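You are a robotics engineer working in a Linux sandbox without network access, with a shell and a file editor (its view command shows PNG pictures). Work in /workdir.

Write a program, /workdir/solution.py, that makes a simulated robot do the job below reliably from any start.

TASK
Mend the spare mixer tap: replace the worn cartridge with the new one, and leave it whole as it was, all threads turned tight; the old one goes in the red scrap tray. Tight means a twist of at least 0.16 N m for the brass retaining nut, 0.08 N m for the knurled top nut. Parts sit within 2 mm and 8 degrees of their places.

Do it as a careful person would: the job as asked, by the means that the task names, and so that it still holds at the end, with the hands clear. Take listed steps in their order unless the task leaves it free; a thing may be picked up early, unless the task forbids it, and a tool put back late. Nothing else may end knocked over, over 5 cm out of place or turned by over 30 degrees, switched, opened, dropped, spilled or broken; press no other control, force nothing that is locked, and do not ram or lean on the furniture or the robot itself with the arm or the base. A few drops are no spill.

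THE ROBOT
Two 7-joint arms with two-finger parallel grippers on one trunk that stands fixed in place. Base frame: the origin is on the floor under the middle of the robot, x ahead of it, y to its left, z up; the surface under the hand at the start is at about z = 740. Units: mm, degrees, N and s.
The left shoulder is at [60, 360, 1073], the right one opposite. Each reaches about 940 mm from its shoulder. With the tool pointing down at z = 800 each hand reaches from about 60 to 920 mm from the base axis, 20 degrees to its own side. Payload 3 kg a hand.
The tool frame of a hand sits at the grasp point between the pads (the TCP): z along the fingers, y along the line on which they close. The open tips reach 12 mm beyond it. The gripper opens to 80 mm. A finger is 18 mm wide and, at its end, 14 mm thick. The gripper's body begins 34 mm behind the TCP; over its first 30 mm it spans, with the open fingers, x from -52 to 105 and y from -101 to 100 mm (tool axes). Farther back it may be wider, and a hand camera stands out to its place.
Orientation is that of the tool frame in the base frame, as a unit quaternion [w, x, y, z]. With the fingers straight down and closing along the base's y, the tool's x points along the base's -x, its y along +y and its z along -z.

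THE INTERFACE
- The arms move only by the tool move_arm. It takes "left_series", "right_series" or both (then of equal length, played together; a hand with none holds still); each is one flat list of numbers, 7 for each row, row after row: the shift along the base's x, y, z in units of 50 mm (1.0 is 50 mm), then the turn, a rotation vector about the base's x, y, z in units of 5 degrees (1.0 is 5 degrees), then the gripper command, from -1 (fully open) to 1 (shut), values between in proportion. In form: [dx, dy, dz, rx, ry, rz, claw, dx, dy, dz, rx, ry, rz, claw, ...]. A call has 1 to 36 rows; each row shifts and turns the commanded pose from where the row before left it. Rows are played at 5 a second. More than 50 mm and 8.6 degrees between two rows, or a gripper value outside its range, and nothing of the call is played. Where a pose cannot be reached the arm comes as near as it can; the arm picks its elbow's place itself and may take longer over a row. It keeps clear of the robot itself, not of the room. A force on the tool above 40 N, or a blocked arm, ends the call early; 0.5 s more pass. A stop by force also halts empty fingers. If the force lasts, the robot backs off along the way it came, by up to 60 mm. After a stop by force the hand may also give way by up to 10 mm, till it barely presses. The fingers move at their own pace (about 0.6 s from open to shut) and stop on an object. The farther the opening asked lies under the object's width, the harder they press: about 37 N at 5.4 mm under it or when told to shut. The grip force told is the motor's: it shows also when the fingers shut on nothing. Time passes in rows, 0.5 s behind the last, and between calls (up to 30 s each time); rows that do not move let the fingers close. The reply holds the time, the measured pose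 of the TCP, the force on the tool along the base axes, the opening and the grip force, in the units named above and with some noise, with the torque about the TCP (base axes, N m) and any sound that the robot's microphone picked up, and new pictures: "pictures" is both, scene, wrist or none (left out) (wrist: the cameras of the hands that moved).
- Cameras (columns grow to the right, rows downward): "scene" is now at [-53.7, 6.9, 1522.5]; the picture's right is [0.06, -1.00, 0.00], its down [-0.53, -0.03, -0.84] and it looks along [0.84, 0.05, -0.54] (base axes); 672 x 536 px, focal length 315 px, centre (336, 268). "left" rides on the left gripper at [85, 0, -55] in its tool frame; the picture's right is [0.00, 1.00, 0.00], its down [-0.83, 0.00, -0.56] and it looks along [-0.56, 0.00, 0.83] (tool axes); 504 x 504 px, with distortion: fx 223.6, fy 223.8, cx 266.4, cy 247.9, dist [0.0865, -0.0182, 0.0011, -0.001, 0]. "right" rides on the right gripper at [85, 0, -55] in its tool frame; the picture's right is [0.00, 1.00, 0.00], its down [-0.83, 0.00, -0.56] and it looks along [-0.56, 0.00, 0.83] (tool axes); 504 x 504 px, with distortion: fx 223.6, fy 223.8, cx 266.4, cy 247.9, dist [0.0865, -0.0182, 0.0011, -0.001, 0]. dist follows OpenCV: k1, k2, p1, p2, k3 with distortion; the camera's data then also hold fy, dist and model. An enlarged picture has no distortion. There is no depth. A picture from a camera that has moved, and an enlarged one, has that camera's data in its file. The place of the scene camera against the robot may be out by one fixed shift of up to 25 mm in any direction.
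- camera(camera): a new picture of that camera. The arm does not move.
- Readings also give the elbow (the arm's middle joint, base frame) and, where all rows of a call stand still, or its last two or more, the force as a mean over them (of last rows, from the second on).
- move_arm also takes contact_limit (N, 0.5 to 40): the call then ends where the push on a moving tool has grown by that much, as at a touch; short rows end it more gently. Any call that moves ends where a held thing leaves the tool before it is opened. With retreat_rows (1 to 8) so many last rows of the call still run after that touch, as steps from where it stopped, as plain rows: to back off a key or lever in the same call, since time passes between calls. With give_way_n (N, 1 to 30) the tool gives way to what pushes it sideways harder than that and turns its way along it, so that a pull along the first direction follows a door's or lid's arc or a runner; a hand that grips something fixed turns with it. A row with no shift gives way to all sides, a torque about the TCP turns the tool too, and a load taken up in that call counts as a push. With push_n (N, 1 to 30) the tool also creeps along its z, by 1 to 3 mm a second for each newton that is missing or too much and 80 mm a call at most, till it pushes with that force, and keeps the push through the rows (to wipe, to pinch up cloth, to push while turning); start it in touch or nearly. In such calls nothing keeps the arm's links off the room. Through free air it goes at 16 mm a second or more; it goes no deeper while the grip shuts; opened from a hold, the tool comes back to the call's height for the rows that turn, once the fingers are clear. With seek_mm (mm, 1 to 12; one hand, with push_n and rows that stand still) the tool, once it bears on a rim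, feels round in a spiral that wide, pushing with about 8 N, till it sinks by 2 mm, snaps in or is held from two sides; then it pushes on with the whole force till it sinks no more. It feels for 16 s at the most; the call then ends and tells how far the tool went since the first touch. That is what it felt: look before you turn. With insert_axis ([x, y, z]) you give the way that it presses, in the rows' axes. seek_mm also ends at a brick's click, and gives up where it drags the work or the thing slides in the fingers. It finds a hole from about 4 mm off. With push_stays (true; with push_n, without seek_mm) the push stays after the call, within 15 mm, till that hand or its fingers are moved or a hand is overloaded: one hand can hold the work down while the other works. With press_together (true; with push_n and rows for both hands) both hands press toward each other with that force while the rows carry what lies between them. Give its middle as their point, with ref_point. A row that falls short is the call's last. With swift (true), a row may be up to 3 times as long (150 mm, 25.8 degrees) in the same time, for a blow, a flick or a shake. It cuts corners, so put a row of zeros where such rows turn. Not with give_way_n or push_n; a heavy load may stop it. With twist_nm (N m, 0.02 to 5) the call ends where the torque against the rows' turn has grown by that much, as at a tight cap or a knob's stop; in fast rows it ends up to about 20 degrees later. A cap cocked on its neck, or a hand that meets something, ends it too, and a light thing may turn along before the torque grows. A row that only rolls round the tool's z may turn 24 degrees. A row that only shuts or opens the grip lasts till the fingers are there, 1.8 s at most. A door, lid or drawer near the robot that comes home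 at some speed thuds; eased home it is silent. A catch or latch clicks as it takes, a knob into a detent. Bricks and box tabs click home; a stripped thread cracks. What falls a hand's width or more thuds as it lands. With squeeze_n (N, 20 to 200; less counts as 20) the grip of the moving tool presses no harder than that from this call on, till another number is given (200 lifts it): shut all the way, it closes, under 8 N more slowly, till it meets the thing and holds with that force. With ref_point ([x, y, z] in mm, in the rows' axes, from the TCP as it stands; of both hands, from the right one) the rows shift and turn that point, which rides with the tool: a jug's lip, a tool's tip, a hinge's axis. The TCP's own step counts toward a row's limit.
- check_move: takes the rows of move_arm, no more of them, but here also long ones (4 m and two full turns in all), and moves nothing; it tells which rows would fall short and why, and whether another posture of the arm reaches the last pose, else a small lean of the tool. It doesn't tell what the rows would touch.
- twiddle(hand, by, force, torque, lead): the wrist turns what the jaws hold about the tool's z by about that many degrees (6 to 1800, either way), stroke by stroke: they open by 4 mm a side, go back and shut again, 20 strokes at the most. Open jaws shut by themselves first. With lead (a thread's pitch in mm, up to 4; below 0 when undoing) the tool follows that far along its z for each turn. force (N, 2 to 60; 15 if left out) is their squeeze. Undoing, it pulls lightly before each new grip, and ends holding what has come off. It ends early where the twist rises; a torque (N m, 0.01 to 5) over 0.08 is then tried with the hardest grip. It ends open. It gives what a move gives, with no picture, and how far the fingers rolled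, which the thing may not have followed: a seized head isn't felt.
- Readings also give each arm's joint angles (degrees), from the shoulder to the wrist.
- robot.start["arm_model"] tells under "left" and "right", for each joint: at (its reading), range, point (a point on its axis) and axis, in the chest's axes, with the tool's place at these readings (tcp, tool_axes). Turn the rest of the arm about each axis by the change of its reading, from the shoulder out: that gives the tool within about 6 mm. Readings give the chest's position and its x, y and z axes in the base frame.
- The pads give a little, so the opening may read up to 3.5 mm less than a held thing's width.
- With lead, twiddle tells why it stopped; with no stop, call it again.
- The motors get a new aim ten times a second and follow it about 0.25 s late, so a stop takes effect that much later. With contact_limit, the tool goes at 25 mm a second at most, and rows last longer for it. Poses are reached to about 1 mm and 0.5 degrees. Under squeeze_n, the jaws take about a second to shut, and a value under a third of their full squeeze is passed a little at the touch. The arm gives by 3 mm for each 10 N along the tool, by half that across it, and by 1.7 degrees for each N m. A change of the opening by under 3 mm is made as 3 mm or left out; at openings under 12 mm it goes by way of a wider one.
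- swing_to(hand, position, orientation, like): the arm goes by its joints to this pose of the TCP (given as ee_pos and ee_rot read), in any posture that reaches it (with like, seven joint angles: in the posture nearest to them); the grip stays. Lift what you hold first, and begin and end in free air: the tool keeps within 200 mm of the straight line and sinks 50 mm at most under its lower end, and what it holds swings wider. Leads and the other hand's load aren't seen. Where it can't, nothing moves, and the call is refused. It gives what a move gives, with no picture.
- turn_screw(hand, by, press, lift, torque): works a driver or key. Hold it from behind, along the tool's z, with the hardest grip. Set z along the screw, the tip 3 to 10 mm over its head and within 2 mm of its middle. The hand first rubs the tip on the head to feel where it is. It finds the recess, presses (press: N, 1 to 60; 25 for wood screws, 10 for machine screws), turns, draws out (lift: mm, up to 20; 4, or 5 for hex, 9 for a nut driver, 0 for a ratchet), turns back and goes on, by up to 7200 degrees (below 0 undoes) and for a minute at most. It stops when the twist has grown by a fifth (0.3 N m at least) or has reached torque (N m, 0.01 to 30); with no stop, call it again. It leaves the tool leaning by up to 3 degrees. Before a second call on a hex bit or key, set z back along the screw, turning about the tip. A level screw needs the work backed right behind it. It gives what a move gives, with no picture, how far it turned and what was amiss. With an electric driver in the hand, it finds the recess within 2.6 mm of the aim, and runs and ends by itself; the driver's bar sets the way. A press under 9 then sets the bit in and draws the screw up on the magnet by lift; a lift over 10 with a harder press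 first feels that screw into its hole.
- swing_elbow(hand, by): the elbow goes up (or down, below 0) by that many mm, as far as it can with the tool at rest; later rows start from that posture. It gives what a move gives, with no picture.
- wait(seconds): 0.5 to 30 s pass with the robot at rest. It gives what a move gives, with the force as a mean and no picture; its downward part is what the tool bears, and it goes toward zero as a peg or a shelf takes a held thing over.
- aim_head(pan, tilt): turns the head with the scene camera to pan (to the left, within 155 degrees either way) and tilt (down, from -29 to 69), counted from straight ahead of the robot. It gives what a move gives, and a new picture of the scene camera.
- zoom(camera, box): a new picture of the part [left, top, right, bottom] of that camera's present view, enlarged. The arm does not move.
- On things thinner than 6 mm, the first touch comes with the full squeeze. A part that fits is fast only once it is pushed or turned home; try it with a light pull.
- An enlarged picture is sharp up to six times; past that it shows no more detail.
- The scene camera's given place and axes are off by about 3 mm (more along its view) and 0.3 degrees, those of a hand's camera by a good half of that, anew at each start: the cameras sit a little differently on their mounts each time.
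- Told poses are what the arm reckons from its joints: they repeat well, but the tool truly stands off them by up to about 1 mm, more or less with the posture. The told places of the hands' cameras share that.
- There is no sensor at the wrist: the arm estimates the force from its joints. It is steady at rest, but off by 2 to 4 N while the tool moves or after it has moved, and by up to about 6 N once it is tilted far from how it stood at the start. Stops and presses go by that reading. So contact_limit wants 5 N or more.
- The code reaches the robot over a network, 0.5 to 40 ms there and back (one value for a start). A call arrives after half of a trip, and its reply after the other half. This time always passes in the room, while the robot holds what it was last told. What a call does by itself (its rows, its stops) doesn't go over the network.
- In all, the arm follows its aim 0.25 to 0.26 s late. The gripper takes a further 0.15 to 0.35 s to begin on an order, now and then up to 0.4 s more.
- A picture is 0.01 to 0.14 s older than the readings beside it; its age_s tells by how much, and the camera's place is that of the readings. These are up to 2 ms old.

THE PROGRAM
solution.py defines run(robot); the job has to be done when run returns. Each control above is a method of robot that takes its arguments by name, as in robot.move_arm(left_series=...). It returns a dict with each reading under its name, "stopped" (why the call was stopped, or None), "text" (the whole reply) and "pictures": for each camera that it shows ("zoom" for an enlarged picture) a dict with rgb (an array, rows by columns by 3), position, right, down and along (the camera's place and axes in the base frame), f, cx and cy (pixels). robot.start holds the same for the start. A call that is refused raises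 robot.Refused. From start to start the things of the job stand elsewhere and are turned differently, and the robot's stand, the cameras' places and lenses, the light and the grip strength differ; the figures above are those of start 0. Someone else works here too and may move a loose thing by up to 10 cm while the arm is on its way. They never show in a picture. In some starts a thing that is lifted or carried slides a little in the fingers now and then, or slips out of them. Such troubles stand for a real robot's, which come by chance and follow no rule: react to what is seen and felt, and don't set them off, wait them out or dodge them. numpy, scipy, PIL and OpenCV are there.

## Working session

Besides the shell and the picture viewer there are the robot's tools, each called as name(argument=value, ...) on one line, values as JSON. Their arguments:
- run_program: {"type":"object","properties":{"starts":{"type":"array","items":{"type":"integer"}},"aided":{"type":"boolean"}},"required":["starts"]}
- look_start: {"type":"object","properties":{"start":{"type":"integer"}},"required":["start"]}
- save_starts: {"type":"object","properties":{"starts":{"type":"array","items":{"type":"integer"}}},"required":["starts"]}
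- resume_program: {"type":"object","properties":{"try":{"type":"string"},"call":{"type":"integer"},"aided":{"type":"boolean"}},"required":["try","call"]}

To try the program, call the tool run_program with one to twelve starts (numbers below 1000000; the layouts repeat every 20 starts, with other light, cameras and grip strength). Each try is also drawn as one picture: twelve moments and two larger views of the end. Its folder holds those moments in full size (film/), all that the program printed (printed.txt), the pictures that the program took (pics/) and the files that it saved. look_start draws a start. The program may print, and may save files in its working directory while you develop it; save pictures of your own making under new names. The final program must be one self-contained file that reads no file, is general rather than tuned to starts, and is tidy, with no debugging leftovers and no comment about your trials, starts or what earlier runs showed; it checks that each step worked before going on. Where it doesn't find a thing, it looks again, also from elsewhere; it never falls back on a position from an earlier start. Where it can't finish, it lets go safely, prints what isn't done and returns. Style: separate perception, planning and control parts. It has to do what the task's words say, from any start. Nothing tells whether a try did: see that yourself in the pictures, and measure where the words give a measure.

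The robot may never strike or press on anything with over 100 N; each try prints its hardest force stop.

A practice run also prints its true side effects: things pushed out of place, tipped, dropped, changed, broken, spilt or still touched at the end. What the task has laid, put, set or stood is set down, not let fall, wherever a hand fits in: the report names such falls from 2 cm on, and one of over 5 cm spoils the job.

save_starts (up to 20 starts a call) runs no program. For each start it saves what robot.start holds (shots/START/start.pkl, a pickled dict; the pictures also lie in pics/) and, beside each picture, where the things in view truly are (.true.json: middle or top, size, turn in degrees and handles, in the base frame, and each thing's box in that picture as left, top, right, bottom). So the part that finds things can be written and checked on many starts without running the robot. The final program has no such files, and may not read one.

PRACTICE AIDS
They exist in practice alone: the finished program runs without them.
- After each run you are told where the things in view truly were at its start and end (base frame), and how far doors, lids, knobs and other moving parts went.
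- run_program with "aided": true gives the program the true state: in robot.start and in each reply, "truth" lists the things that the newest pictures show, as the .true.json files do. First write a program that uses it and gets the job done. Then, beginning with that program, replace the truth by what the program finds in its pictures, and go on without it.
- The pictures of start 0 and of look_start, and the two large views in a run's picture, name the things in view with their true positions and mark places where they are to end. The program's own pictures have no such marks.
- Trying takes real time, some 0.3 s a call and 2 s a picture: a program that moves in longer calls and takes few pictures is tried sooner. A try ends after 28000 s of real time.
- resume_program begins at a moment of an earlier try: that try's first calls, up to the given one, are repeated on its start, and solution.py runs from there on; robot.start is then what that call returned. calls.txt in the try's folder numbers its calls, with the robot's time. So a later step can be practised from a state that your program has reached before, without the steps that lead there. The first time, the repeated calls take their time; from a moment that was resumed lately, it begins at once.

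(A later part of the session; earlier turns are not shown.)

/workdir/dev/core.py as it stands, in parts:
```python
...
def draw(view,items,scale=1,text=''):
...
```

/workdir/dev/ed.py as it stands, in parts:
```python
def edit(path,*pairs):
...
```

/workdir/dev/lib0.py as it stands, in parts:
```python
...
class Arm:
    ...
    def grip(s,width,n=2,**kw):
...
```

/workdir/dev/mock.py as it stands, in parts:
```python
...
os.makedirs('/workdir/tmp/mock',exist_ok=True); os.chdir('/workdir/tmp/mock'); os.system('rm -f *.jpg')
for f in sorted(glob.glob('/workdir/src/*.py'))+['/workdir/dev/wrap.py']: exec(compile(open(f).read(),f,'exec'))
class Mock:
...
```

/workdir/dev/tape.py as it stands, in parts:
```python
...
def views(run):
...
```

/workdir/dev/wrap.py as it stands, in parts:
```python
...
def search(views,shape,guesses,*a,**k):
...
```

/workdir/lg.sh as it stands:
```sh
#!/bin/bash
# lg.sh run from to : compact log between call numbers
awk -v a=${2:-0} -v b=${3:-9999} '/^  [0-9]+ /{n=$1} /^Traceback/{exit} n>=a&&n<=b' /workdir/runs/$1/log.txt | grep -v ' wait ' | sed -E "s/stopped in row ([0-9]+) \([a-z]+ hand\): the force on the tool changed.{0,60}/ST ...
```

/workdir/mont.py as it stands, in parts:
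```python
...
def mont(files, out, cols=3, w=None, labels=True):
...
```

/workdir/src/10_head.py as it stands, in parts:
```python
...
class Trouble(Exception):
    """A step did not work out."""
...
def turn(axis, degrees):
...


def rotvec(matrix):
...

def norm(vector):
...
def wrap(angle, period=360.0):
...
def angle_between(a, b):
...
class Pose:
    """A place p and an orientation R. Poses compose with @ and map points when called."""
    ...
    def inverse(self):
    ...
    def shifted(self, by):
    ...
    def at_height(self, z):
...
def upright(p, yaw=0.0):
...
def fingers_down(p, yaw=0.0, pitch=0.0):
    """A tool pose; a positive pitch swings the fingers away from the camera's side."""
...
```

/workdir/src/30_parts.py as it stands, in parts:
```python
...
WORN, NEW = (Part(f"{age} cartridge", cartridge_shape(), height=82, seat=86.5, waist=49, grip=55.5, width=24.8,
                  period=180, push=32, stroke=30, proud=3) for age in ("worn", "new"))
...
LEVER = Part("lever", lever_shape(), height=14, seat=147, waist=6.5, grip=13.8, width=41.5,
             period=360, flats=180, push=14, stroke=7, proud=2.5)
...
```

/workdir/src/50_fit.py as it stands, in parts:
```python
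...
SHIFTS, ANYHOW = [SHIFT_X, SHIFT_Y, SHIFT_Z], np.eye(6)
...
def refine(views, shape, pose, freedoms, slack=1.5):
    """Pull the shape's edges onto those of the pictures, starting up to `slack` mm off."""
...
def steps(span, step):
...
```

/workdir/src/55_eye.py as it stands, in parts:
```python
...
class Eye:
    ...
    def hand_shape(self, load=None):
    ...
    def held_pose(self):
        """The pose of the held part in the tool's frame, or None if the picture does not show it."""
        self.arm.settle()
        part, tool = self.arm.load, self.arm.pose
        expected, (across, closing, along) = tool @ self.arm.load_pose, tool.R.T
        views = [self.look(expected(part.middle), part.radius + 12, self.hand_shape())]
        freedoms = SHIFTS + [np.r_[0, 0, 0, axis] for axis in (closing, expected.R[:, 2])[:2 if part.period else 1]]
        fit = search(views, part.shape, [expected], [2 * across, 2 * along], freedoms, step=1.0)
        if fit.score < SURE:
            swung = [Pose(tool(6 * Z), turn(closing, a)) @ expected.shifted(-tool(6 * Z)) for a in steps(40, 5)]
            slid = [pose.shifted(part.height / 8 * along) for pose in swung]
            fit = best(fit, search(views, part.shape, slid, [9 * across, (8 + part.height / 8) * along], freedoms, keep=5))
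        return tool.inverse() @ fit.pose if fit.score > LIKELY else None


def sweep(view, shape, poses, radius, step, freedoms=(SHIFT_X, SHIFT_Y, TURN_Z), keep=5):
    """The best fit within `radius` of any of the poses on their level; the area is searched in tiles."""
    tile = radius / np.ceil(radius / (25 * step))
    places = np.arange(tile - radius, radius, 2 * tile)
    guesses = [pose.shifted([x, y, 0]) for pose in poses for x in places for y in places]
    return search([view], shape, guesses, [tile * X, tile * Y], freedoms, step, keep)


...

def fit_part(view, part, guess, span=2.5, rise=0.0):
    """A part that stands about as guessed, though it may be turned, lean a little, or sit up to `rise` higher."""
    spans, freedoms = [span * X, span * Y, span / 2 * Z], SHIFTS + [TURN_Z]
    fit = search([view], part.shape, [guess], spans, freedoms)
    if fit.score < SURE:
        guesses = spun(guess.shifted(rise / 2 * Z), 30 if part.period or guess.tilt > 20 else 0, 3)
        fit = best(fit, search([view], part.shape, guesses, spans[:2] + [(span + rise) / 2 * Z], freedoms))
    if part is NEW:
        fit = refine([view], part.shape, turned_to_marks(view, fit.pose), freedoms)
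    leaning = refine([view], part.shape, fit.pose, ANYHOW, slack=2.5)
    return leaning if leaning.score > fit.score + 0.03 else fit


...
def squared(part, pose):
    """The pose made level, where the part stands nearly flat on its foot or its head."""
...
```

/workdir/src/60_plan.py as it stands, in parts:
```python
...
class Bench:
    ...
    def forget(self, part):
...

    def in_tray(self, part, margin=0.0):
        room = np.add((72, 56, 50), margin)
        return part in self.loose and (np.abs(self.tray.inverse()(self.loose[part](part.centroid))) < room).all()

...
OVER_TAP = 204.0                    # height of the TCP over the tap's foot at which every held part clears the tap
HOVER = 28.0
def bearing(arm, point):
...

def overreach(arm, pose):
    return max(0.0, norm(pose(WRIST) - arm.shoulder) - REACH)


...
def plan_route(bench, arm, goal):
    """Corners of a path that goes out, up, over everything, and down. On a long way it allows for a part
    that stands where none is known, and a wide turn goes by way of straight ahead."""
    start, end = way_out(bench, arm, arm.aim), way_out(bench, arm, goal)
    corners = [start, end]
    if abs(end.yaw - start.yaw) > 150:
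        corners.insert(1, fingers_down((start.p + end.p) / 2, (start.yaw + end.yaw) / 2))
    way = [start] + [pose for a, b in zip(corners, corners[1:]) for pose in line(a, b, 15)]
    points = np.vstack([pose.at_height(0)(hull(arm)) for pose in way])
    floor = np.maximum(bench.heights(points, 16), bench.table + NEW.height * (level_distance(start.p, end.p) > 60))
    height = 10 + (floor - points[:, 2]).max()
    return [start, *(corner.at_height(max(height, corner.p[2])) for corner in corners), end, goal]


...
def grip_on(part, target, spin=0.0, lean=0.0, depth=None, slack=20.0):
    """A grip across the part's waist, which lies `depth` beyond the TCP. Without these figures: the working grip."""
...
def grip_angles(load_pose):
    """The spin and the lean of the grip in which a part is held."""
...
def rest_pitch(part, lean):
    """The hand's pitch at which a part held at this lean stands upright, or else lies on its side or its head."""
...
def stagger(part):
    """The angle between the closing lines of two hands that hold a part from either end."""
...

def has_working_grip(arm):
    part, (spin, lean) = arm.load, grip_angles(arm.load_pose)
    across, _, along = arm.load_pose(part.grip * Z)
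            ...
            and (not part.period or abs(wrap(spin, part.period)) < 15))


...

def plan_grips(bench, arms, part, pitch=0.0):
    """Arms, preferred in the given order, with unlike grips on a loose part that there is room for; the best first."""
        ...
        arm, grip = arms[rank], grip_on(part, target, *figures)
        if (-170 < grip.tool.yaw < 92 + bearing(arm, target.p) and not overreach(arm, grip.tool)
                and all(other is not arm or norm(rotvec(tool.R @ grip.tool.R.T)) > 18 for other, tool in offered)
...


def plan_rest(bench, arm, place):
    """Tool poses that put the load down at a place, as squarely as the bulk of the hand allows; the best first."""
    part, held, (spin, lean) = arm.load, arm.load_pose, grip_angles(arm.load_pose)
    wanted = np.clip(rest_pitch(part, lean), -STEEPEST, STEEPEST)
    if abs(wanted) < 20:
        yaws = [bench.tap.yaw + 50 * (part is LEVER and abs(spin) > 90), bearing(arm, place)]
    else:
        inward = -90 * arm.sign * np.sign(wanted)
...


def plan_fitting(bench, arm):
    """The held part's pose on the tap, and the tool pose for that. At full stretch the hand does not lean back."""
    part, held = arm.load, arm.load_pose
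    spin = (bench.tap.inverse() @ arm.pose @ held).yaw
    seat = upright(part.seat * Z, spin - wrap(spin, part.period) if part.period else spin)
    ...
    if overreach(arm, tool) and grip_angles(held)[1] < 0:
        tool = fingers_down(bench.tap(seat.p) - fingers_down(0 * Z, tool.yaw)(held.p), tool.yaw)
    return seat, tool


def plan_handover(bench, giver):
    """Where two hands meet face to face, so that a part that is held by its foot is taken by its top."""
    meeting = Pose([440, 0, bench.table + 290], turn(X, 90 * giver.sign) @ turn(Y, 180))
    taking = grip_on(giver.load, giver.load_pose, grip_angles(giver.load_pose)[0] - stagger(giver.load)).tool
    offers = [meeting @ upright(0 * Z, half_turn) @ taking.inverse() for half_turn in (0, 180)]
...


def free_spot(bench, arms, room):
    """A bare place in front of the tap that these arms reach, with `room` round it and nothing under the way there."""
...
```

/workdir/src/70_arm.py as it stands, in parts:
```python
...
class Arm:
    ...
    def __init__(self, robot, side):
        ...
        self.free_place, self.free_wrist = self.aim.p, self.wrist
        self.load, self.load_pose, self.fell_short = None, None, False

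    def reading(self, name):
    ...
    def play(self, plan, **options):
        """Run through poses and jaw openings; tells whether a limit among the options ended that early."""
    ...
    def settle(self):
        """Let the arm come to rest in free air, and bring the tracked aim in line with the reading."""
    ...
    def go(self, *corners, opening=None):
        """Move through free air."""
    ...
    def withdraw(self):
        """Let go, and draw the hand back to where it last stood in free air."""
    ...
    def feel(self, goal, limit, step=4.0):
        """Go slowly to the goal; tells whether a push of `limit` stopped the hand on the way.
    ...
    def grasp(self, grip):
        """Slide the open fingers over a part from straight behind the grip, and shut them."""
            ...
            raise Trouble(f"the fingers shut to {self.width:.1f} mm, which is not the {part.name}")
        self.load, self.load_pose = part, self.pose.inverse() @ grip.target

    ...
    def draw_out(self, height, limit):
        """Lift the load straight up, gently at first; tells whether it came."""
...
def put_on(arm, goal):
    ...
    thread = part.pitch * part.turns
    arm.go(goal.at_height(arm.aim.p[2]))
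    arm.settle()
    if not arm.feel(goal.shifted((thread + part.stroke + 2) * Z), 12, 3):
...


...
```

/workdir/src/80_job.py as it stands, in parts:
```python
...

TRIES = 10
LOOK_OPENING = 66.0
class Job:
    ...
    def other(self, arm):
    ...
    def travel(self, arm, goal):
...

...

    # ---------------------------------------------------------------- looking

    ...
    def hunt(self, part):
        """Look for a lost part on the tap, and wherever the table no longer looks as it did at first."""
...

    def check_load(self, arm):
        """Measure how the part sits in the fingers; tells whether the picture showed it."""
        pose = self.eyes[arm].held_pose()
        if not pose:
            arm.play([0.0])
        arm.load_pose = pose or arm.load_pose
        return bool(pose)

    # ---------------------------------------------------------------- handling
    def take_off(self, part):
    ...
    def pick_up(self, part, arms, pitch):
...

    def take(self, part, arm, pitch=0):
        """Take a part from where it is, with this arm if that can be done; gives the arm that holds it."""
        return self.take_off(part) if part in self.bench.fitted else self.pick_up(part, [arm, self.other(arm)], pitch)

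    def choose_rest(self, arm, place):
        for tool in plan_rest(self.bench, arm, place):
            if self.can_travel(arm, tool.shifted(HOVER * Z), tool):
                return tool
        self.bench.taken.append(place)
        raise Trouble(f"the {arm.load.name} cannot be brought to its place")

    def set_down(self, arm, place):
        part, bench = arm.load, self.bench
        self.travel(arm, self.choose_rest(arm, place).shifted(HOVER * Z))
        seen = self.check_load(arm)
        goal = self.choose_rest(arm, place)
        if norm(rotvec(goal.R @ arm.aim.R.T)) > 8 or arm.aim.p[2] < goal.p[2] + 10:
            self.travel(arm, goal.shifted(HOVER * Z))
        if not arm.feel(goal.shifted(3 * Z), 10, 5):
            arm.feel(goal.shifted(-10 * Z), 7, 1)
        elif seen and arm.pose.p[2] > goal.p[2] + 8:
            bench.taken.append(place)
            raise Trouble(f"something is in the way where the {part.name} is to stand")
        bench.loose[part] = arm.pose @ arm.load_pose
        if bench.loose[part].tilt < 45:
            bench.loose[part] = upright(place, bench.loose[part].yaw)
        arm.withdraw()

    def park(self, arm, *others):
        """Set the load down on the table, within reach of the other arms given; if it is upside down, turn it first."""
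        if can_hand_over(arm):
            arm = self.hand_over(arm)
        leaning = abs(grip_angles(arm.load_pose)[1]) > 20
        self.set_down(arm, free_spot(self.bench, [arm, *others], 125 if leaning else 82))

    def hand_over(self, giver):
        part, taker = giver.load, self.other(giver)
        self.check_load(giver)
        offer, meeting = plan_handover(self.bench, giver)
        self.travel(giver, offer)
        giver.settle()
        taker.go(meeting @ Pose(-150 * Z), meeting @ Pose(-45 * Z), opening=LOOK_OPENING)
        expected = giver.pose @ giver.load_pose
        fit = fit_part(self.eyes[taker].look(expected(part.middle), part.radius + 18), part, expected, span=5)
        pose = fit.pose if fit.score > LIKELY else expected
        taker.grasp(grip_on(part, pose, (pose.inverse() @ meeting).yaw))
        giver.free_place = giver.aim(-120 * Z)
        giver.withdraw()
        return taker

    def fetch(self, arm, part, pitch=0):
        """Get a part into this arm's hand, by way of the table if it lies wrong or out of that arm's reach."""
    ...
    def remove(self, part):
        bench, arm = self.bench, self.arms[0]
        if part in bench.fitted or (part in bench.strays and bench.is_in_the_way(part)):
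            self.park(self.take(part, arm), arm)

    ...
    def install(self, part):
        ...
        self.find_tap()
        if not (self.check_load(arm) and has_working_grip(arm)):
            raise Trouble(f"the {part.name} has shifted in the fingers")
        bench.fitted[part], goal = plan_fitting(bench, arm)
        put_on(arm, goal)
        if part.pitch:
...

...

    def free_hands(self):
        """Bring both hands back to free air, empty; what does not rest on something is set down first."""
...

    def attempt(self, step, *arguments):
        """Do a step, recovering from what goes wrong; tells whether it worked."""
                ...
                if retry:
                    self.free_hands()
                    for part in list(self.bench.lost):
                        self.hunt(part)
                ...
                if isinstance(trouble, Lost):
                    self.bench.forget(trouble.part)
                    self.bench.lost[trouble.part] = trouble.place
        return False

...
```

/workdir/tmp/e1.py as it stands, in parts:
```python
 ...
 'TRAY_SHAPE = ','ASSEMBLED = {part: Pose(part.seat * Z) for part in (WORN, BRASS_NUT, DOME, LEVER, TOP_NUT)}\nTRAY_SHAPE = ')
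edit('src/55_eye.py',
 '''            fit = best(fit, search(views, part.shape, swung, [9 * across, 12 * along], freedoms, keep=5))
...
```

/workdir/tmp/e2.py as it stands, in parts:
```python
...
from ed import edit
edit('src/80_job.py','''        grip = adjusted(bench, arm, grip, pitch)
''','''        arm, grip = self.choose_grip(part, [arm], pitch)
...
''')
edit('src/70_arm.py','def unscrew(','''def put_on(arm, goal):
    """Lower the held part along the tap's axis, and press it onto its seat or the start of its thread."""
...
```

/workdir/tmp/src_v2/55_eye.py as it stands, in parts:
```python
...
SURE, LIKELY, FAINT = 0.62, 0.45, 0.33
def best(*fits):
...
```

```bash
cd /workdir && grep -v '^  [0-9]\|^    #' runs/031_start0/log.txt | cut -c1-170
```

```text
> survey 
> note_table 
> remove top nut
> take_off top nut
   = seat top nut [  0.67  -0.09 160.44] yaw -0.0 tilt 0.0 tap [823.73 118.33 739.26] yaw -3.5 tilt 0.0
> set_down left 
   = held top nut [-1.27  0.07 16.55] [ 0.11 -0.62 -0.08]
> remove lever
> take_off lever
   = seat lever [  0.99  -0.09 147.47] yaw -0.3 tilt 5.0 tap [823.81 118.35 738.93] yaw -3.5 tilt 0.0
> set_down left 
! set_down left  the lever slipped out of the fingers
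> free_hands 
> hunt lever
   = examined [676.64  64.32 753.93] 0.69 [679.98  56.71 754.13] yaw 60.6 tilt 3.8 176
> remove lever
> remove dome cover
> take_off dome cover
   = seat dome cover [  0.46   0.04 128.17] yaw 0.1 tilt 0.0 tap [824.35 118.38 738.64] yaw -3.5 tilt 0.0
> set_down left 
   = held dome cover [ 0.06  0.   12.36] [-0.12  0.54 -0.02]
> remove brass nut
> take_off brass nut
   = seat brass nut [ -0.26   0.07 123.4 ] yaw 0.2 tilt 0.0 tap [824.33 118.48 738.84] yaw -3.6 tilt 0.0
> set_down left 
   = held brass nut [ 0.04  0.09 24.58] [ 0.11  0.08 -0.04]
> scrap worn cartridge
> take_off worn cartridge
   = seat worn cartridge [ 0.02  0.01 86.34] yaw 0.2 tilt 0.0 tap [824.45 118.5  738.98] yaw -3.6 tilt 0.0
> set_down left 
   = held worn cartridge [-0.46  0.25 54.71] [ 0.22 -0.54 -0.48]
> pick_up worn cartridge  
   = grip right [560.22  60.14 794.48] yaw -3.9 tilt 0.0 spin, lean [0. 0.] open 44.8
   = grip right [560.34  60.61 794.39] yaw -3.3 tilt 0.0 spin, lean [-0.  0.] open 44.8
> find_tray right
> set_down right 
   = held worn cartridge [-0.48 -0.19 54.82] [-0.12 -0.53 -2.37]
> find_tray right
> install new cartridge
> pick_up new cartridge  
   = grip left [838.96 377.7  800.44] yaw -3.8 tilt 0.0 spin, lean [0. 0.] open 44.8
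   = grip left [839.39 378.19 799.8 ] yaw -2.4 tilt 0.0 spin, lean [0. 0.] open 44.8
   = held new cartridge [-1.25  0.19 56.2 ] [ 0.12 -0.33 -4.65]
   = put [ 1.39 -0.06 -1.57]
   = seat new cartridge [-0.15 -0.12 86.68] yaw -2.4 tilt 0.0 tap [824.49 118.39 739.11] yaw -3.7 tilt 0.0
> install brass nut
> pick_up brass nut  
   = grip left [612.51 -63.61 758.34] yaw -3.5 tilt 0.0 spin, lean [0. 0.] open 57.5
   = grip left [613.37 -64.01 759.48] yaw -3.6 tilt 0.0 spin, lean [-0.  0.] open 57.5
   = held brass nut [ 0.35  0.05 22.37] [ 0.01 -0.04 -0.13]
   = put [ 0.11 -0.05  4.44]
   = seat brass nut [ -0.05   0.17 123.19] yaw -2.3 tilt 0.0 tap [824.91 118.7  738.98] yaw -4.0 tilt 0.0
> install dome cover
> pick_up dome cover  
   = grip left [638.62 355.3  752.14] yaw -3.5 tilt 0.0 spin, lean [0. 0.] open 68.0
   = grip left [638.97 355.23 752.71] yaw -3.7 tilt 0.0 spin, lean [-0.  0.] open 68.0
   = held dome cover [ 0.02  0.04 12.93] [-0.22  0.16  0.19]
   = put [ 0.31  0.03 -0.18]
   = seat dome cover [  0.25   0.08 128.08] yaw 0.5 tilt 0.0 tap [825.05 118.87 738.69] yaw -4.4 tilt 0.0
> install lever
> pick_up lever  
   = grip left [680.05  56.86 751.63] yaw 25.6 tilt 3.8 spin, lean [  35. -180.] open 61.5
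   = grip left [679.59  57.09 752.18] yaw 25.1 tilt 3.9 spin, lean [  35. -180.] open 61.5
> hand_over left
   = held lever [ 0.37  0.19 -1.88] [-54.89 170.5    0.07]
! hand_over left the fingers shut to 18.0 mm, which is not the lever
> free_hands 
   = held lever [ 0.37  0.19 -1.88] [-54.89 170.5    0.07]
> hand_over left
   = held lever [ 0.37  0.19 -1.88] [-54.89 170.5    0.07]
! hand_over left the fingers shut to 17.7 mm, which is not the lever
> free_hands 
   = held lever [ 3.14 -0.24 -3.29] [-47.41 136.77 -13.08]
> set_down left 
   = held lever [ 3.09 -0.18 -1.36] [-45.19 132.24 -14.76]
> install lever
> pick_up lever  
   = grip left [615.11  -0.23 755.46] yaw -87.7 tilt 1.7 spin, lean [-145. -180.] open 61.5
   = grip left [614.85   2.89 750.03] yaw -87.0 tilt 1.7 spin, lean [-145. -180.] open 61.5
> hand_over left
   = held lever [ 1.79 -0.42 -1.34] [171.85  52.06   0.23]
! hand_over left the lever slipped out of the fingers
> free_hands 
> hunt lever
   = examined [ 462.22 -181.45  753.69] 0.62 [ 458.25 -186.56  739.13] yaw -178.2 tilt 0.0 0
> install lever
> pick_up lever  
   = grip left [ 458.25 -186.56  752.93] yaw 1.8 tilt 0.0 spin, lean [-180.    0.] open 61.5
   = grip left [ 457.9  -187.14  753.1 ] yaw 0.0 tilt 0.0 spin, lean [-180.    0.] open 61.5
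> set_down left 
   = held lever [-0.04  0.06 13.58] [  -0.28    0.   -179.99]
> pick_up lever  
   = grip left [616.5   14.43 752.49] yaw -134.5 tilt 0.0 spin, lean [-0.  0.] open 61.5
   = grip left [616.24  13.92 753.21] yaw -134.7 tilt 0.0 spin, lean [-0.  0.] open 61.5
   = held lever [-0.02  0.12 13.98] [ 0.3  -0.1  -0.14]
   = put [ 0.56 -0.07  0.35]
   = seat lever [  0.38  -0.52 148.19] yaw -1.0 tilt 4.4 tap [825.   118.78 738.63] yaw -4.6 tilt 0.0
> install top nut
> pick_up top nut  
   = grip left [631.37 250.24 754.76] yaw -3.5 tilt 0.0 spin, lean [-0.  0.] open 42.6
   = grip left [631.89 250.   753.98] yaw -3.4 tilt 0.0 spin, lean [-0.  0.] open 42.6
   = held top nut [-0.73  0.1  16.15] [ 0.22 -0.26 -0.23]
   = put [1.14 0.01 2.26]
   = seat top nut [  0.19  -0.16 160.8 ] yaw -0.1 tilt 0.0 tap [824.94 118.83 738.68] yaw -4.8 tilt 0.0
> stand_clear 
```

```bash
cd /workdir && W=200 ./lg.sh 031_start0 270 372 | grep -n -A16 'hand_over left$' | cut -c1-220; ls runs/031_start0/o3[0-6]*.jpg
```

```text
29:> hand_over left
30- #301 held_pose<check_load score 0.68 [679.62 57.11 775.86] yaw 60.8 tilt 4.6 
31- = held lever [0.37 0.19 -1.88] [-54.89 170.5 0.07]
32- 302 l n21 t 493.3 [440.1 12.6 1029.3] yaw 90.2 tilt 89.3 q7 48.6 F [4.2, 2.7, -2.4] Tz -0.42 w 41.2 g 37.2 
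33- 304 r n15 t 498.0 [440.4 -44.6 1029. ] yaw 63.5 tilt 89.8 q7 -59.9 F [0.8, 2.4, -2.0] Tz -0.08 w 65.7 g 0.0 
34- #306 fit_part<hand_over score 0.15 [440.39 12.8 1029.84] yaw 89.9 tilt 90.0 
35- #306 fit_part<hand_over score 0.18 [446.41 15.99 1031.22] yaw 104.4 tilt 90.0 
36- 307 r n2 t 500.2 [439.8 -21.2 1029.4] yaw -45.2 tilt 89.8 q7 -59.6 F [-2.5, 1.2, -4.4] Tz -0.43 w 61.7 g 0.0 
37- 309 r n6 cl: 10 t 503.0 [439.9 1.2 1029.7] yaw -56.5 tilt 89.8 q7 -59.7 F [-1.2, 1.3, -2.5] Tz -0.24 w 61.7 g 0.1 
38- 310 r n1 squeeze_n: 200 t 504.6 [442.1 -2.6 1028.7] yaw -97.3 tilt 89.8 q7 -58.7 F [3.1, -4.1, -1.8] Tz -0.08 w 18.0 g 36.4 
39-! hand_over left the fingers shut to 18.0 mm, which is not the lever
40-> free_hands 
41- 311 r n3 t 506.2 [440.3 -20.7 1029.1] yaw -100.4 tilt 89.8 q7 -59.1 F [-0.3, 0.2, -3.7] Tz -0.19 w 33.8 g 0.0 
42- #312 held_pose<check_load score 0.32 [439.8 15.89 1028.28] yaw 92.2 tilt 87.9 
43- #312 held_pose<check_load score 0.45 [441.31 14.19 1034.07] yaw 106.7 tilt 75.2 
44- 313 l n1 t 507.1 [439.9 12.1 1029.1] yaw 90.0 tilt 89.2 q7 48.5 F [3.2, 1.8, -1.8] Tz -0.3 w 41.5 g 36.6 
45- = held lever [0.37 0.19 -1.88] [-54.89 170.5 0.07]
46:> hand_over left
47- #315 held_pose<check_load score 0.34 [439.57 15.75 1028.43] yaw 91.9 tilt 88.1 
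48- #315 held_pose<check_load score 0.42 [440.99 14.23 1031.28] yaw 121.4 tilt 55.2 
49- 316 l n1 t 509.0 [439.9 12.1 1029.1] yaw 90.0 tilt 89.3 q7 48.5 F [3.3, 1.7, -1.8] Tz -0.3 w 41.5 g 37.0 
50- = held lever [0.37 0.19 -1.88] [-54.89 170.5 0.07]
51- 317 r n12 t 511.9 [419.3 -419.3 1089.9] yaw -0.0 tilt 0.5 q7 -6.1 F [-1.0, 2.2, -0.6] Tz 0.04 w 33.8 g 0.0 
52- 318 l n1 t 512.7 [439.7 12.1 1029.1] yaw 90.5 tilt 89.4 q7 48.3 F [3.8, 0.7, -2.2] Tz -0.37 w 41.5 g 37.4 
53- 320 r n16 t 517.8 [440.1 -44.9 1028. ] yaw 116.6 tilt 89.9 q7 -60.0 F [-1.8, -1.9, -3.1] Tz -0.38 w 66.0 g 0.0 
54- #322 fit_part<hand_over score 0.15 [445.41 11.29 1030.63] yaw 92.2 tilt 90.0 
55- #322 fit_part<hand_over score 0.17 [445.66 10.22 1026.57] yaw 86.2 tilt 90.0 
56- 323 r n2 t 520.1 [439.6 -21. 1030. ] yaw 135.0 tilt 89.9 q7 -59.9 F [-2.1, -0.6, -1.2] Tz -0.28 w 62.0 g 0.1 
57- 325 r n6 cl: 10 t 522.8 [441.4 -1.7 1029.1] yaw 153.6 tilt 89.8 q7 -59.8 F [2.4, -3.8, -2.7] Tz -0.03 w 62.0 g 0.0 
58- 326 r n1 squeeze_n: 200 t 524.3 [441.3 -1.2 1028.6] yaw -102.3 tilt 89.7 q7 -58.4 F [2.3, -2.4, -2.3] Tz -0.16 w 17.7 g 36.9 
59-! hand_over left the fingers shut to 17.7 mm, which is not the lever
60-> free_hands 
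61- 327 r n3 t 525.9 [440.3 -20.8 1028.9] yaw -93.0 tilt 89.9 q7 -58.3 F [-1.2, 1.5, -1.8] Tz -0.29 w 33.8 g 0.1 
62- #328 held_pose<check_load score 0.31 [438.79 14.43 1027.31] yaw 87.6 tilt 87.4 
--
83:> hand_over left
84- #349 held_pose<check_load score 0.51 [613.56 4.99 773.87] yaw 126.4 tilt 2.3 
85- #349 held_pose<check_load score 0.52 [613.63 4.87 773.75] yaw 126.6 tilt 2.3 
86- = held lever [1.79 -0.42 -1.34] [171.85 52.06 0.23]
87- 350 l n34 t 564.2 [508.4 8.2 929.7] yaw 20.5 tilt 21.5 q7 36.4 F [1.2, 0.2, -0.9] Tz 0.05 w 31.0 g 0.0 [heard: thud, stopped in row 21 (left hand): the held thing left the tool; the commanded pose is
88- 351 l n1 t 564.9 [508.4 8.2 929.5] yaw 20.4 tilt 21.5 q7 36.4 F [1.1, 0.3, -0.9] Tz 0.07 w 0.0 g 28.5 
89-! hand_over left the lever slipped out of the fingers
90-> free_hands 
91- 352 l n1 t 566.1 [508.4 8.2 929.5] yaw 20.4 tilt 21.5 q7 36.4 F [1.1, 0.3, -0.9] Tz 0.08 w 16.1 g 0.0 
92- 353 r n1 t 567.2 [420.7 -419.3 1089.7] yaw -0.1 tilt 0.3 q7 -4.2 F [-2.0, 1.7, 0.5] Tz -0.18 w 49.6 g 0.0 
93-> hunt lever
94- 354 l n10 t 570.6 [715.4 326.2 1119.9] yaw -3.3 tilt 10.0 q7 -0.8 F [-0.3, 0.0, 0.7] Tz 0.12 w 66.0 g 0.1 
95- 357 l n3 t 572.8 [573.7 303.9 1119.2] yaw -3.2 tilt 24.7 q7 2.5 F [1.0, 0.1, -0.6] Tz 0.21 w 66.0 g 0.1 
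96- 360 l n5 t 575.4 [420.6 420.1 1089.1] yaw -0.3 tilt 0.2 q7 -5.5 F [0.7, 0.0, -0.6] Tz 0.34 w 66.0 g 0.1 
97- 361 r n11 t 578.5 [691.8 -72.2 1120.6] yaw -3.6 tilt 10.1 q7 28.7 F [-2.7, 2.8, 1.2] Tz -0.16 w 65.7 g 0.1 
98- 364 r n3 t 580.9 [554.1 -35.1 1120.5] yaw -3.4 tilt 25.1 q7 33.9 F [-1.4, 2.2, -0.9] Tz -0.09 w 65.7 g 0.0 
99- 367 r n5 t 583.5 [466.2 -121.7 952.1] yaw -4.4 tilt 0.3 q7 33.8 F [-2.0, 0.0, -0.6] Tz -0.12 w 65.7 g 0.1 
runs/031_start0/o301_056.jpg
runs/031_start0/o306_057.jpg
runs/031_start0/o306_058.jpg
runs/031_start0/o312_059.jpg
runs/031_start0/o312_060.jpg
runs/031_start0/o315_061.jpg
runs/031_start0/o315_062.jpg
runs/031_start0/o322_063.jpg
runs/031_start0/o322_064.jpg
runs/031_start0/o328_065.jpg
runs/031_start0/o328_066.jpg
runs/031_start0/o333_067.jpg
runs/031_start0/o341_068.jpg
runs/031_start0/o349_069.jpg
runs/031_start0/o349_070.jpg
runs/031_start0/o369_071.jpg
runs/031_start0/o369_072.jpg
```

```bash
cd /workdir && cd runs/031_start0 && python3 ../../mont.py ../../tmp/m.png 4 420 o0[67]*_0*.jpg o29*.jpg o301_056.jpg o306_057.jpg o312_059.jpg o322_063.jpg o341_068.jpg o349_069.jpg o369_07*.jpg; ls o0[67]*_0*.jpg o29*.jpg
```

```text
o293_055.jpgTraceback (most recent call last):
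  File "/workdir/runs/031_start0/../../mont.py", line 14, in <module>
    mont(sys.argv[4:],sys.argv[1],int(sys.argv[2]),int(sys.argv[3]) or None)
    ~~~~^^^^^^^^^^^^^^^^^^^^^^^^^^^^^^^^^^^^^^^^^^^^^^^^^^^^^^^^^^^^^^^^^^^^
  File "/workdir/runs/031_start0/../../mont.py", line 4, in mont
    ims=[Image.open(f).convert('RGB') if isinstance(f,str) else Image.fromarray(f) for f in files]
         ~~~~~~~~~~^^^
    fp = builtins.open(filename, "rb")
FileNotFoundError: [Errno 2] No such file or directory: 'o0[67]*_0*.jpg'
ls: cannot access 'o0[67]*_0*.jpg': No such file or directory
```

View /workdir/tmp/m.png

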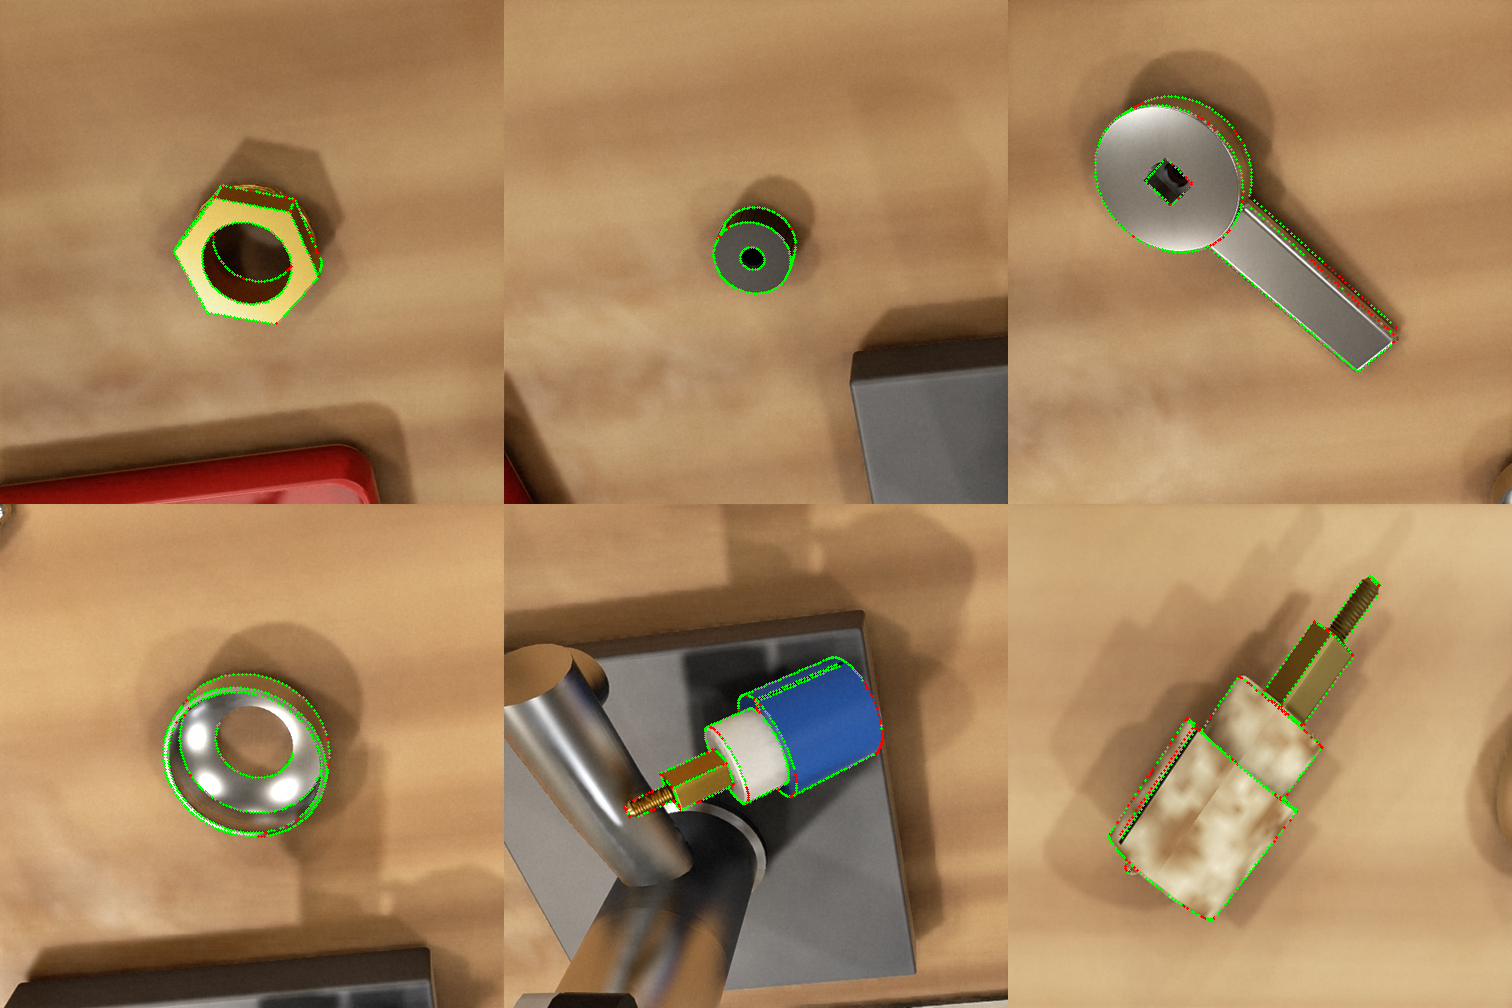

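```bash
cd /workdir/runs/031_start0 && python3 ../../mont.py ../../tmp/m.png 4 380 o293_055.jpg o301_056.jpg o306_057.jpg o312_059.jpg o322_063.jpg o341_068.jpg o349_069.jpg o369_071.jpg
```

```text
(no output)
```

View /workdir/tmp/m.png

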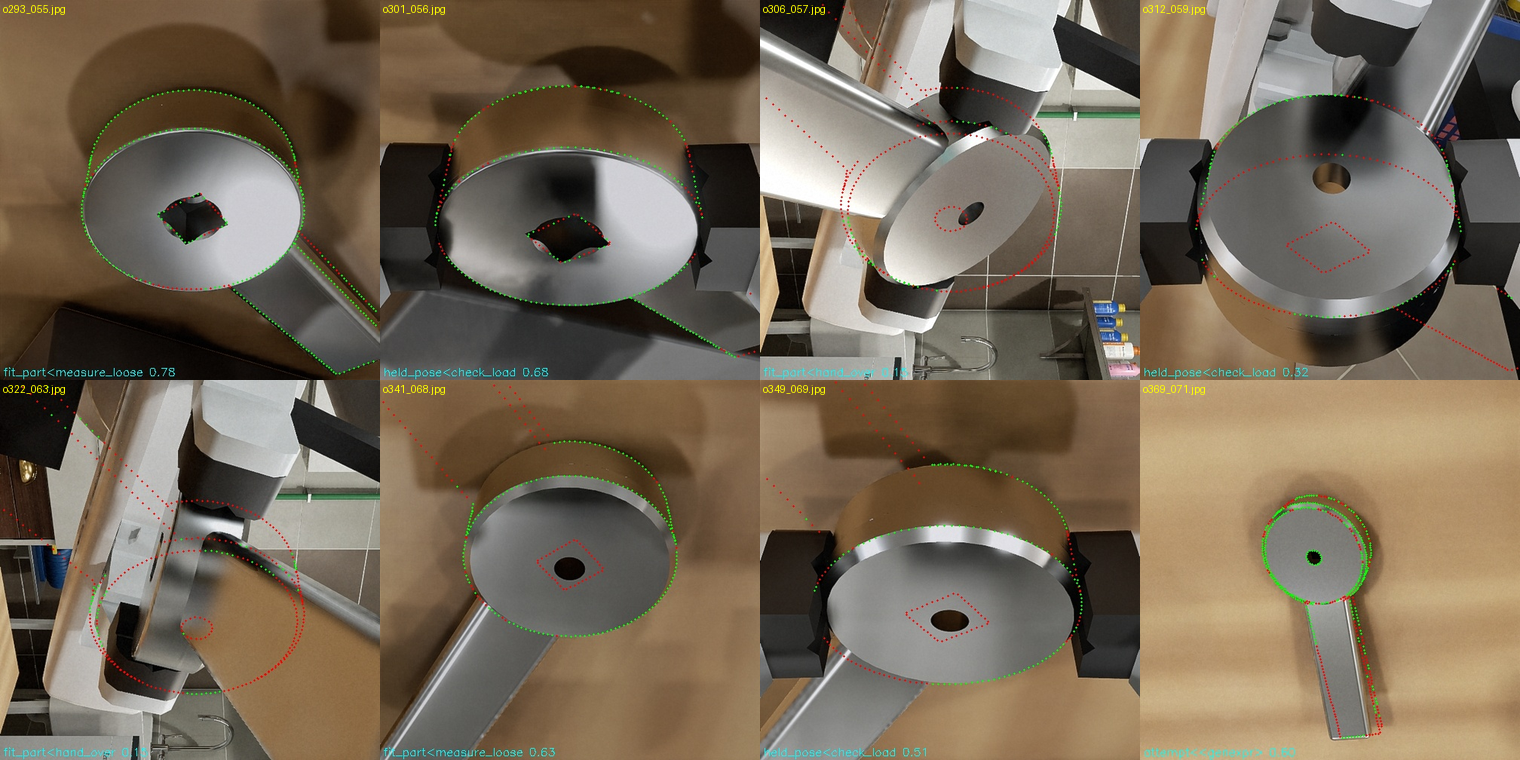

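```bash
cd /workdir && cat > tmp/e3.py <<'E'
import sys; sys.path.insert(0,'/workdir/dev')
from ed import edit
edit('src/55_eye.py',
('        views = [self.look(expected(part.middle)','def sweep('),'''        view = self.look(expected(part.middle), part.radius + 12, self.hand_shape())
        freedoms = SHIFTS + [np.r_[0, 0, 0, axis] for axis in (closing, expected.R[:, 2])[:2 if part.period else 1]]
        fit = turned_to_handle(view, part, search([view], part.shape, [expected], [2 * across, 2 * along], freedoms, step=1.0))
        if fit.score < SURE:
            view, pivot, slide = self.look(tool(10 * Z), 0.6 * part.length + 15, self.hand_shape()), tool(6 * Z), part.height / 8
            guesses = [Pose(pivot + slide * along, turn(closing, swing)) @ expected.shifted(-pivot) @ upright(0 * Z, spin)
                       for swing in range(-180, 180, 6) for spin in steps(40 * (part is LEVER), 8)]
            found = search([view], part.shape, guesses, [10 * across, (9 + slide) * along], ANYHOW, keep=8)
            fit = max(fit, found, key=lambda fit: fit.score)
        return tool.inverse() @ fit.pose if fit.score > LIKELY else None


'''),
'def fit_part(','''def turned_to_handle(view, part, fit):
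    """A fit of the lever, spun round its hub to where the picture shows the handle."""
    if part is not LEVER:
        return fit
    found = search([view], part.shape, [fit.pose @ upright(0 * Z, spin) for spin in range(6, 357, 3)], [X], ANYHOW)
    return best(fit, found) if angle_between(found.pose.R[:, 0], fit.pose.R[:, 0]) > 4 else fit


def fit_part(''',
'    return leaning if leaning.score > fit.score + 0.03 else fit','    return turned_to_handle(view, part, leaning if leaning.score > fit.score + 0.03 else fit)')
edit('src/60_plan.py',
'def overreach(','''def heading(tool):
    """The hand's yaw, counted within the range that the wrist has."""
    return wrap(tool.yaw + 50) - 50


def overreach(''',
'''    if abs(end.yaw - start.yaw) > 150:
        corners.insert(1, fingers_down((start.p + end.p) / 2, (start.yaw + end.yaw) / 2))''','''    if abs(heading(end) - heading(start)) > 150:
        corners.insert(1, fingers_down((start.p + end.p) / 2, (heading(start) + heading(end)) / 2))''',
('def has_working_grip(','def plan_grips('),'''def fitting_yaw(part, spin):
    """The hand's yaw against the tap's at which a part held with this spin goes on."""
    return wrap(spin + 20, part.period) - 20 if part.period else 0.0


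def has_working_grip(arm):
    part, (spin, lean) = arm.load, grip_angles(arm.load_pose)
    across, _, along = arm.load_pose(part.grip * Z)
    return (arm.load_seen and abs(arm.width - part.width) < 2.5 and abs(lean) < 7 and abs(across) < 4 and -2.5 < along < 4
            and fitting_yaw(part, spin) <= 70)


def can_hand_over(arm):
    spin, lean = grip_angles(arm.load_pose)
    return arm.load_seen and abs(lean) > 160 and (arm.load is not LEVER or abs(wrap(spin + stagger(LEVER) / 2, 180)) < 10)


def grip_cost(bench, part, spin, lean, pitch):
    """How ill a grip suits, where one is wanted that puts the part down at `pitch`; infinite if it cannot work."""
    target, inverted = bench.loose[part], abs(lean) > 100
    tool = target @ fingers_down(0 * Z, spin, lean)
    if (tool.tilt < 105 or abs(tool.R[2, 1]) > 0.5 or (inverted and part in (WORN, NEW))
            or (part is LEVER and abs(wrap(spin, 180)) > 36)):
        return np.inf
    misfit = wrap(spin + inverted * (part is LEVER) * stagger(part) / 2, part.flats)
    awkward = min(30, abs(wrap(spin, part.period))) if part.period and target.tilt < 25 else 0
    return (abs(rest_pitch(part, lean) - pitch) + 80 * (part is not WORN and rest_pitch(part, lean) != lean)
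            + 0.3 * max(0, wrap(lean, 180) - 35) + (180 - tool.tilt) ** 2 / 70 + 200 * abs(tool.R[2, 1])
            + 300 * abs(misfit) / part.flats + awkward + 0.1 * abs(heading(tool) - bench.tap.yaw))


'''),
'-170 < grip.tool.yaw < 92 + bearing(arm, target.p)','-180 < heading(grip.tool) - bearing(arm, target.p) < 95',
'[bench.tap.yaw + 50 * (part is LEVER and abs(spin) > 90), bearing(arm, place)]','[bench.tap.yaw, bearing(arm, place)]',
'    part, held, (spin, lean) = arm.load, arm.load_pose, grip_angles(arm.load_pose)\n    wanted = np.clip(rest_pitch(part, lean)','    part, held = arm.load, arm.load_pose\n    wanted = np.clip(rest_pitch(part, grip_angles(held)[1])',
('    part, held = arm.load, arm.load_pose\n    spin = (bench.tap','        tool = fingers_down(bench.tap(seat'),'''    part, held, (spin, lean) = arm.load, arm.load_pose, grip_angles(arm.load_pose)
    seat = upright(part.seat * Z, fitting_yaw(part, spin) - spin)
    tool = bench.tap @ seat @ held.inverse()
    if overreach(arm, tool) and tool.R[:, 2] @ (tool.p - arm.shoulder * [1, 1, 0] - tool.p[2] * Z) < 0:
''',
'grip_angles(giver.load_pose)[0] - stagger','grip_angles(giver.load_pose)[0] + stagger')
edit('src/60_plan.py','tool.R[:, 2] @ (tool.p - arm.shoulder * [1, 1, 0] - tool.p[2] * Z) < 0','tool.R[0, 2] < 0')
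edit('src/70_arm.py','        self.load, self.load_pose, self.fell_short = None, None, False\n','        self.load, self.load_pose, self.load_seen, self.fell_short = None, None, False, False\n',
'self.load, self.load_pose = part, self.pose.inverse() @ grip.target','self.load, self.load_pose, self.load_seen = part, self.pose.inverse() @ grip.target, True',
'    arm.go(goal.at_height(arm.aim.p[2]))\n','')
edit('src/80_job.py',
('    def check_load(','    # ------'),'''    def check_load(self, arm):
        """Measure how the part sits in the fingers."""
        pose = self.eyes[arm].held_pose()
        arm.load_pose, arm.load_seen = pose or arm.load_pose, bool(pose)
        if not pose:
            arm.play([0.0])

'''),
('    def take(','    def choose_rest'),'''    def take(self, part, arm, pitch=0):
        """Take a part from where it is; gives the arm that holds it. That is this one if it can be,
        unless the part lies on its head and has to be handed over to it."""
        for holder in self.arms:
            if holder.load is part:
                return holder
        if part in self.bench.fitted:
            return self.take_off(part)
        arms = [arm, self.other(arm)]
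        return self.pick_up(part, arms[::-1] if self.bench.loose[part].tilt > 135 else arms, pitch)

'''),
('    def set_down(','    # ------'),'''    def set_down(self, arm, place):
        """Lower the load till it bears on its place, and let go. One that hangs askew swings level on the way."""
        part, bench = arm.load, self.bench
        self.travel(arm, self.choose_rest(arm, place).shifted(HOVER * Z))
        self.check_load(arm)
        goal = self.choose_rest(arm, place)
        if norm(rotvec(goal.R @ arm.aim.R.T)) > 8 or arm.aim.p[2] < goal.p[2] + 10:
            self.travel(arm, goal.shifted(HOVER * Z))
        if not arm.feel(goal.shifted(3 * Z), 10, 5):
            arm.feel(goal.at_height(place[2] + 4), 7, 1)
        elif arm.load_seen and arm.pose.p[2] > goal.p[2] + 8:
            bench.taken.append(place)
            raise Trouble(f"something is in the way where the {part.name} is to stand")
        bench.loose[part] = squared(part, arm.pose @ arm.load_pose)
        arm.withdraw()

    def park(self, arm, *others):
        """Set the load down on the table, within reach of the other arms given, and be sure of how it lies."""
        part, leaning = arm.load, abs(grip_angles(arm.load_pose)[1]) > 20
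        place = free_spot(self.bench, [arm, *others], 125 if leaning else 82)
        self.set_down(arm, place)
        if self.bench.loose[part].tilt > 5 or not arm.load_seen:
            self.bench.lose(part, place)
            self.hunt(part)

    def hand_over(self, giver):
        """Pass a part that was taken upside down to the other hand; gives the arm that holds it then."""
        part, taker = giver.load, self.other(giver)
        self.travel(giver, plan_handover(self.bench, giver)[0])
        self.check_load(giver)
        if not can_hand_over(giver):
            return giver
        offer, meeting = plan_handover(self.bench, giver)
        giver.go(offer)
        taker.go(meeting @ Pose(-150 * Z), meeting @ Pose(-45 * Z), opening=LOOK_OPENING)
        giver.settle()
        expected = giver.pose @ giver.load_pose
        fit = fit_part(self.eyes[taker].look(expected(part.middle), part.radius + 18), part, expected, span=5)
        if fit.score < FAINT:
            raise Trouble(f"the {part.name} is not held out as it should be")
        taker.grasp(grip_on(part, fit.pose, (fit.pose.inverse() @ meeting).yaw))
        giver.free_place = giver.aim(-120 * Z)
        giver.withdraw()
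        return taker

    def fetch(self, arm, part, pitch=0):
        """Get a part into this arm's hand, by way of the table if it lies wrong or out of that arm's reach."""
        for _ in range(5):
            holder = self.take(part, arm, pitch)
            if can_hand_over(holder):
                holder = self.hand_over(holder)
            will_do = part is WORN and abs(rest_pitch(part, grip_angles(holder.load_pose)[1]) - pitch) < 10
            if holder is arm and (will_do or (not pitch and has_working_grip(arm))):
                return
            self.park(holder, arm)
        raise Trouble(f"the {part.name} cannot be gripped as it has to be")

'''),
'        if part in bench.fitted or (part in bench.strays','        if part not in bench.loose or (part in bench.strays',
'''        if not (self.check_load(arm) and has_working_grip(arm)):
            raise Trouble(f"the {part.name} has shifted in the fingers")
        bench.fitted[part], goal = plan_fitting(bench, arm)
''','''        self.check_load(arm)
        if not has_working_grip(arm):
            raise Trouble(f"the {part.name} has shifted in the fingers")
        seat, goal = plan_fitting(bench, arm)
        self.travel(arm, goal.at_height(arm.aim.p[2]))
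        bench.fitted[part] = seat
''',
('    def free_hands(','    def attempt'),'''    def free_hands(self, empty=True):
        """Bring both hands back to free air. What rests on something is let go; what does not is set down or kept."""
        bench = self.bench
        for arm in sorted(self.arms, key=lambda arm: arm.load is not None):
            if arm.load in bench.fitted and arm.draw_out(bench.table + OVER_TAP, 10):
                bench.forget(arm.load)
            if not arm.load or arm.load in (*bench.fitted, *bench.loose):
                arm.withdraw()
                continue
            self.check_load(arm)
            if empty:
                self.park(arm)

'''),
'                    self.free_hands()\n','                    self.free_hands(empty=retry % 3 == 0)\n',
'''                    self.bench.forget(trouble.part)
                    self.bench.lost[trouble.part] = trouble.place
''','''                    self.bench.lose(trouble.part, trouble.place)
''','TRIES = 10','TRIES = 14')
edit('src/60_plan.py','    def in_tray(','''    def lose(self, part, place):
        self.forget(part)
        self.lost[part] = place

    def in_tray(''')
E
python3 tmp/e3.py && cat > dev/v1.py <<'E'
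from tape import *
import time
V=views('031_start0')
class E(Eye):
    def __init__(s,v,held):
        s.v=v; s.arm=type('A',(),dict(settle=lambda s:0,load=LEVER,load_pose=held,pose=v.hand,width=v.w))()
    def look(s,*a): return s.v
ims=[]; held=Pose([.37,.19,-1.88],turn(Y,180)@turn([-54.89,170.5,.07],1))
for n in(301,312,315,328,333,349):
    t=time.time(); v=V[n]; p=E(v,held).held_pose(); print(n,p and (p.p,grip_angles(p),refine([v],LEVER.shape,v.hand@p,ANYHOW).score),time.time()-t)
    ims.append(draw(v,[(LEVER.shape,v.hand@(p or held))]))
mont(ims,'/workdir/tmp/m.png',3,400)
E
cd dev && python3 v1.py
```

```text
  File "/workdir/tmp/e3.py", line 26
    '    return leaning if leaning.score > fit.score + 0.03 else fit','    return turned_to_handle(view, part, leaning if leaning.score > fit.score + 0.03 else fit)')
                                                                                                                                                                     ^
SyntaxError: unmatched ')'
python3.13: can't open file '/workdir/dev/v1.py': [Errno 2] No such file or directory
```

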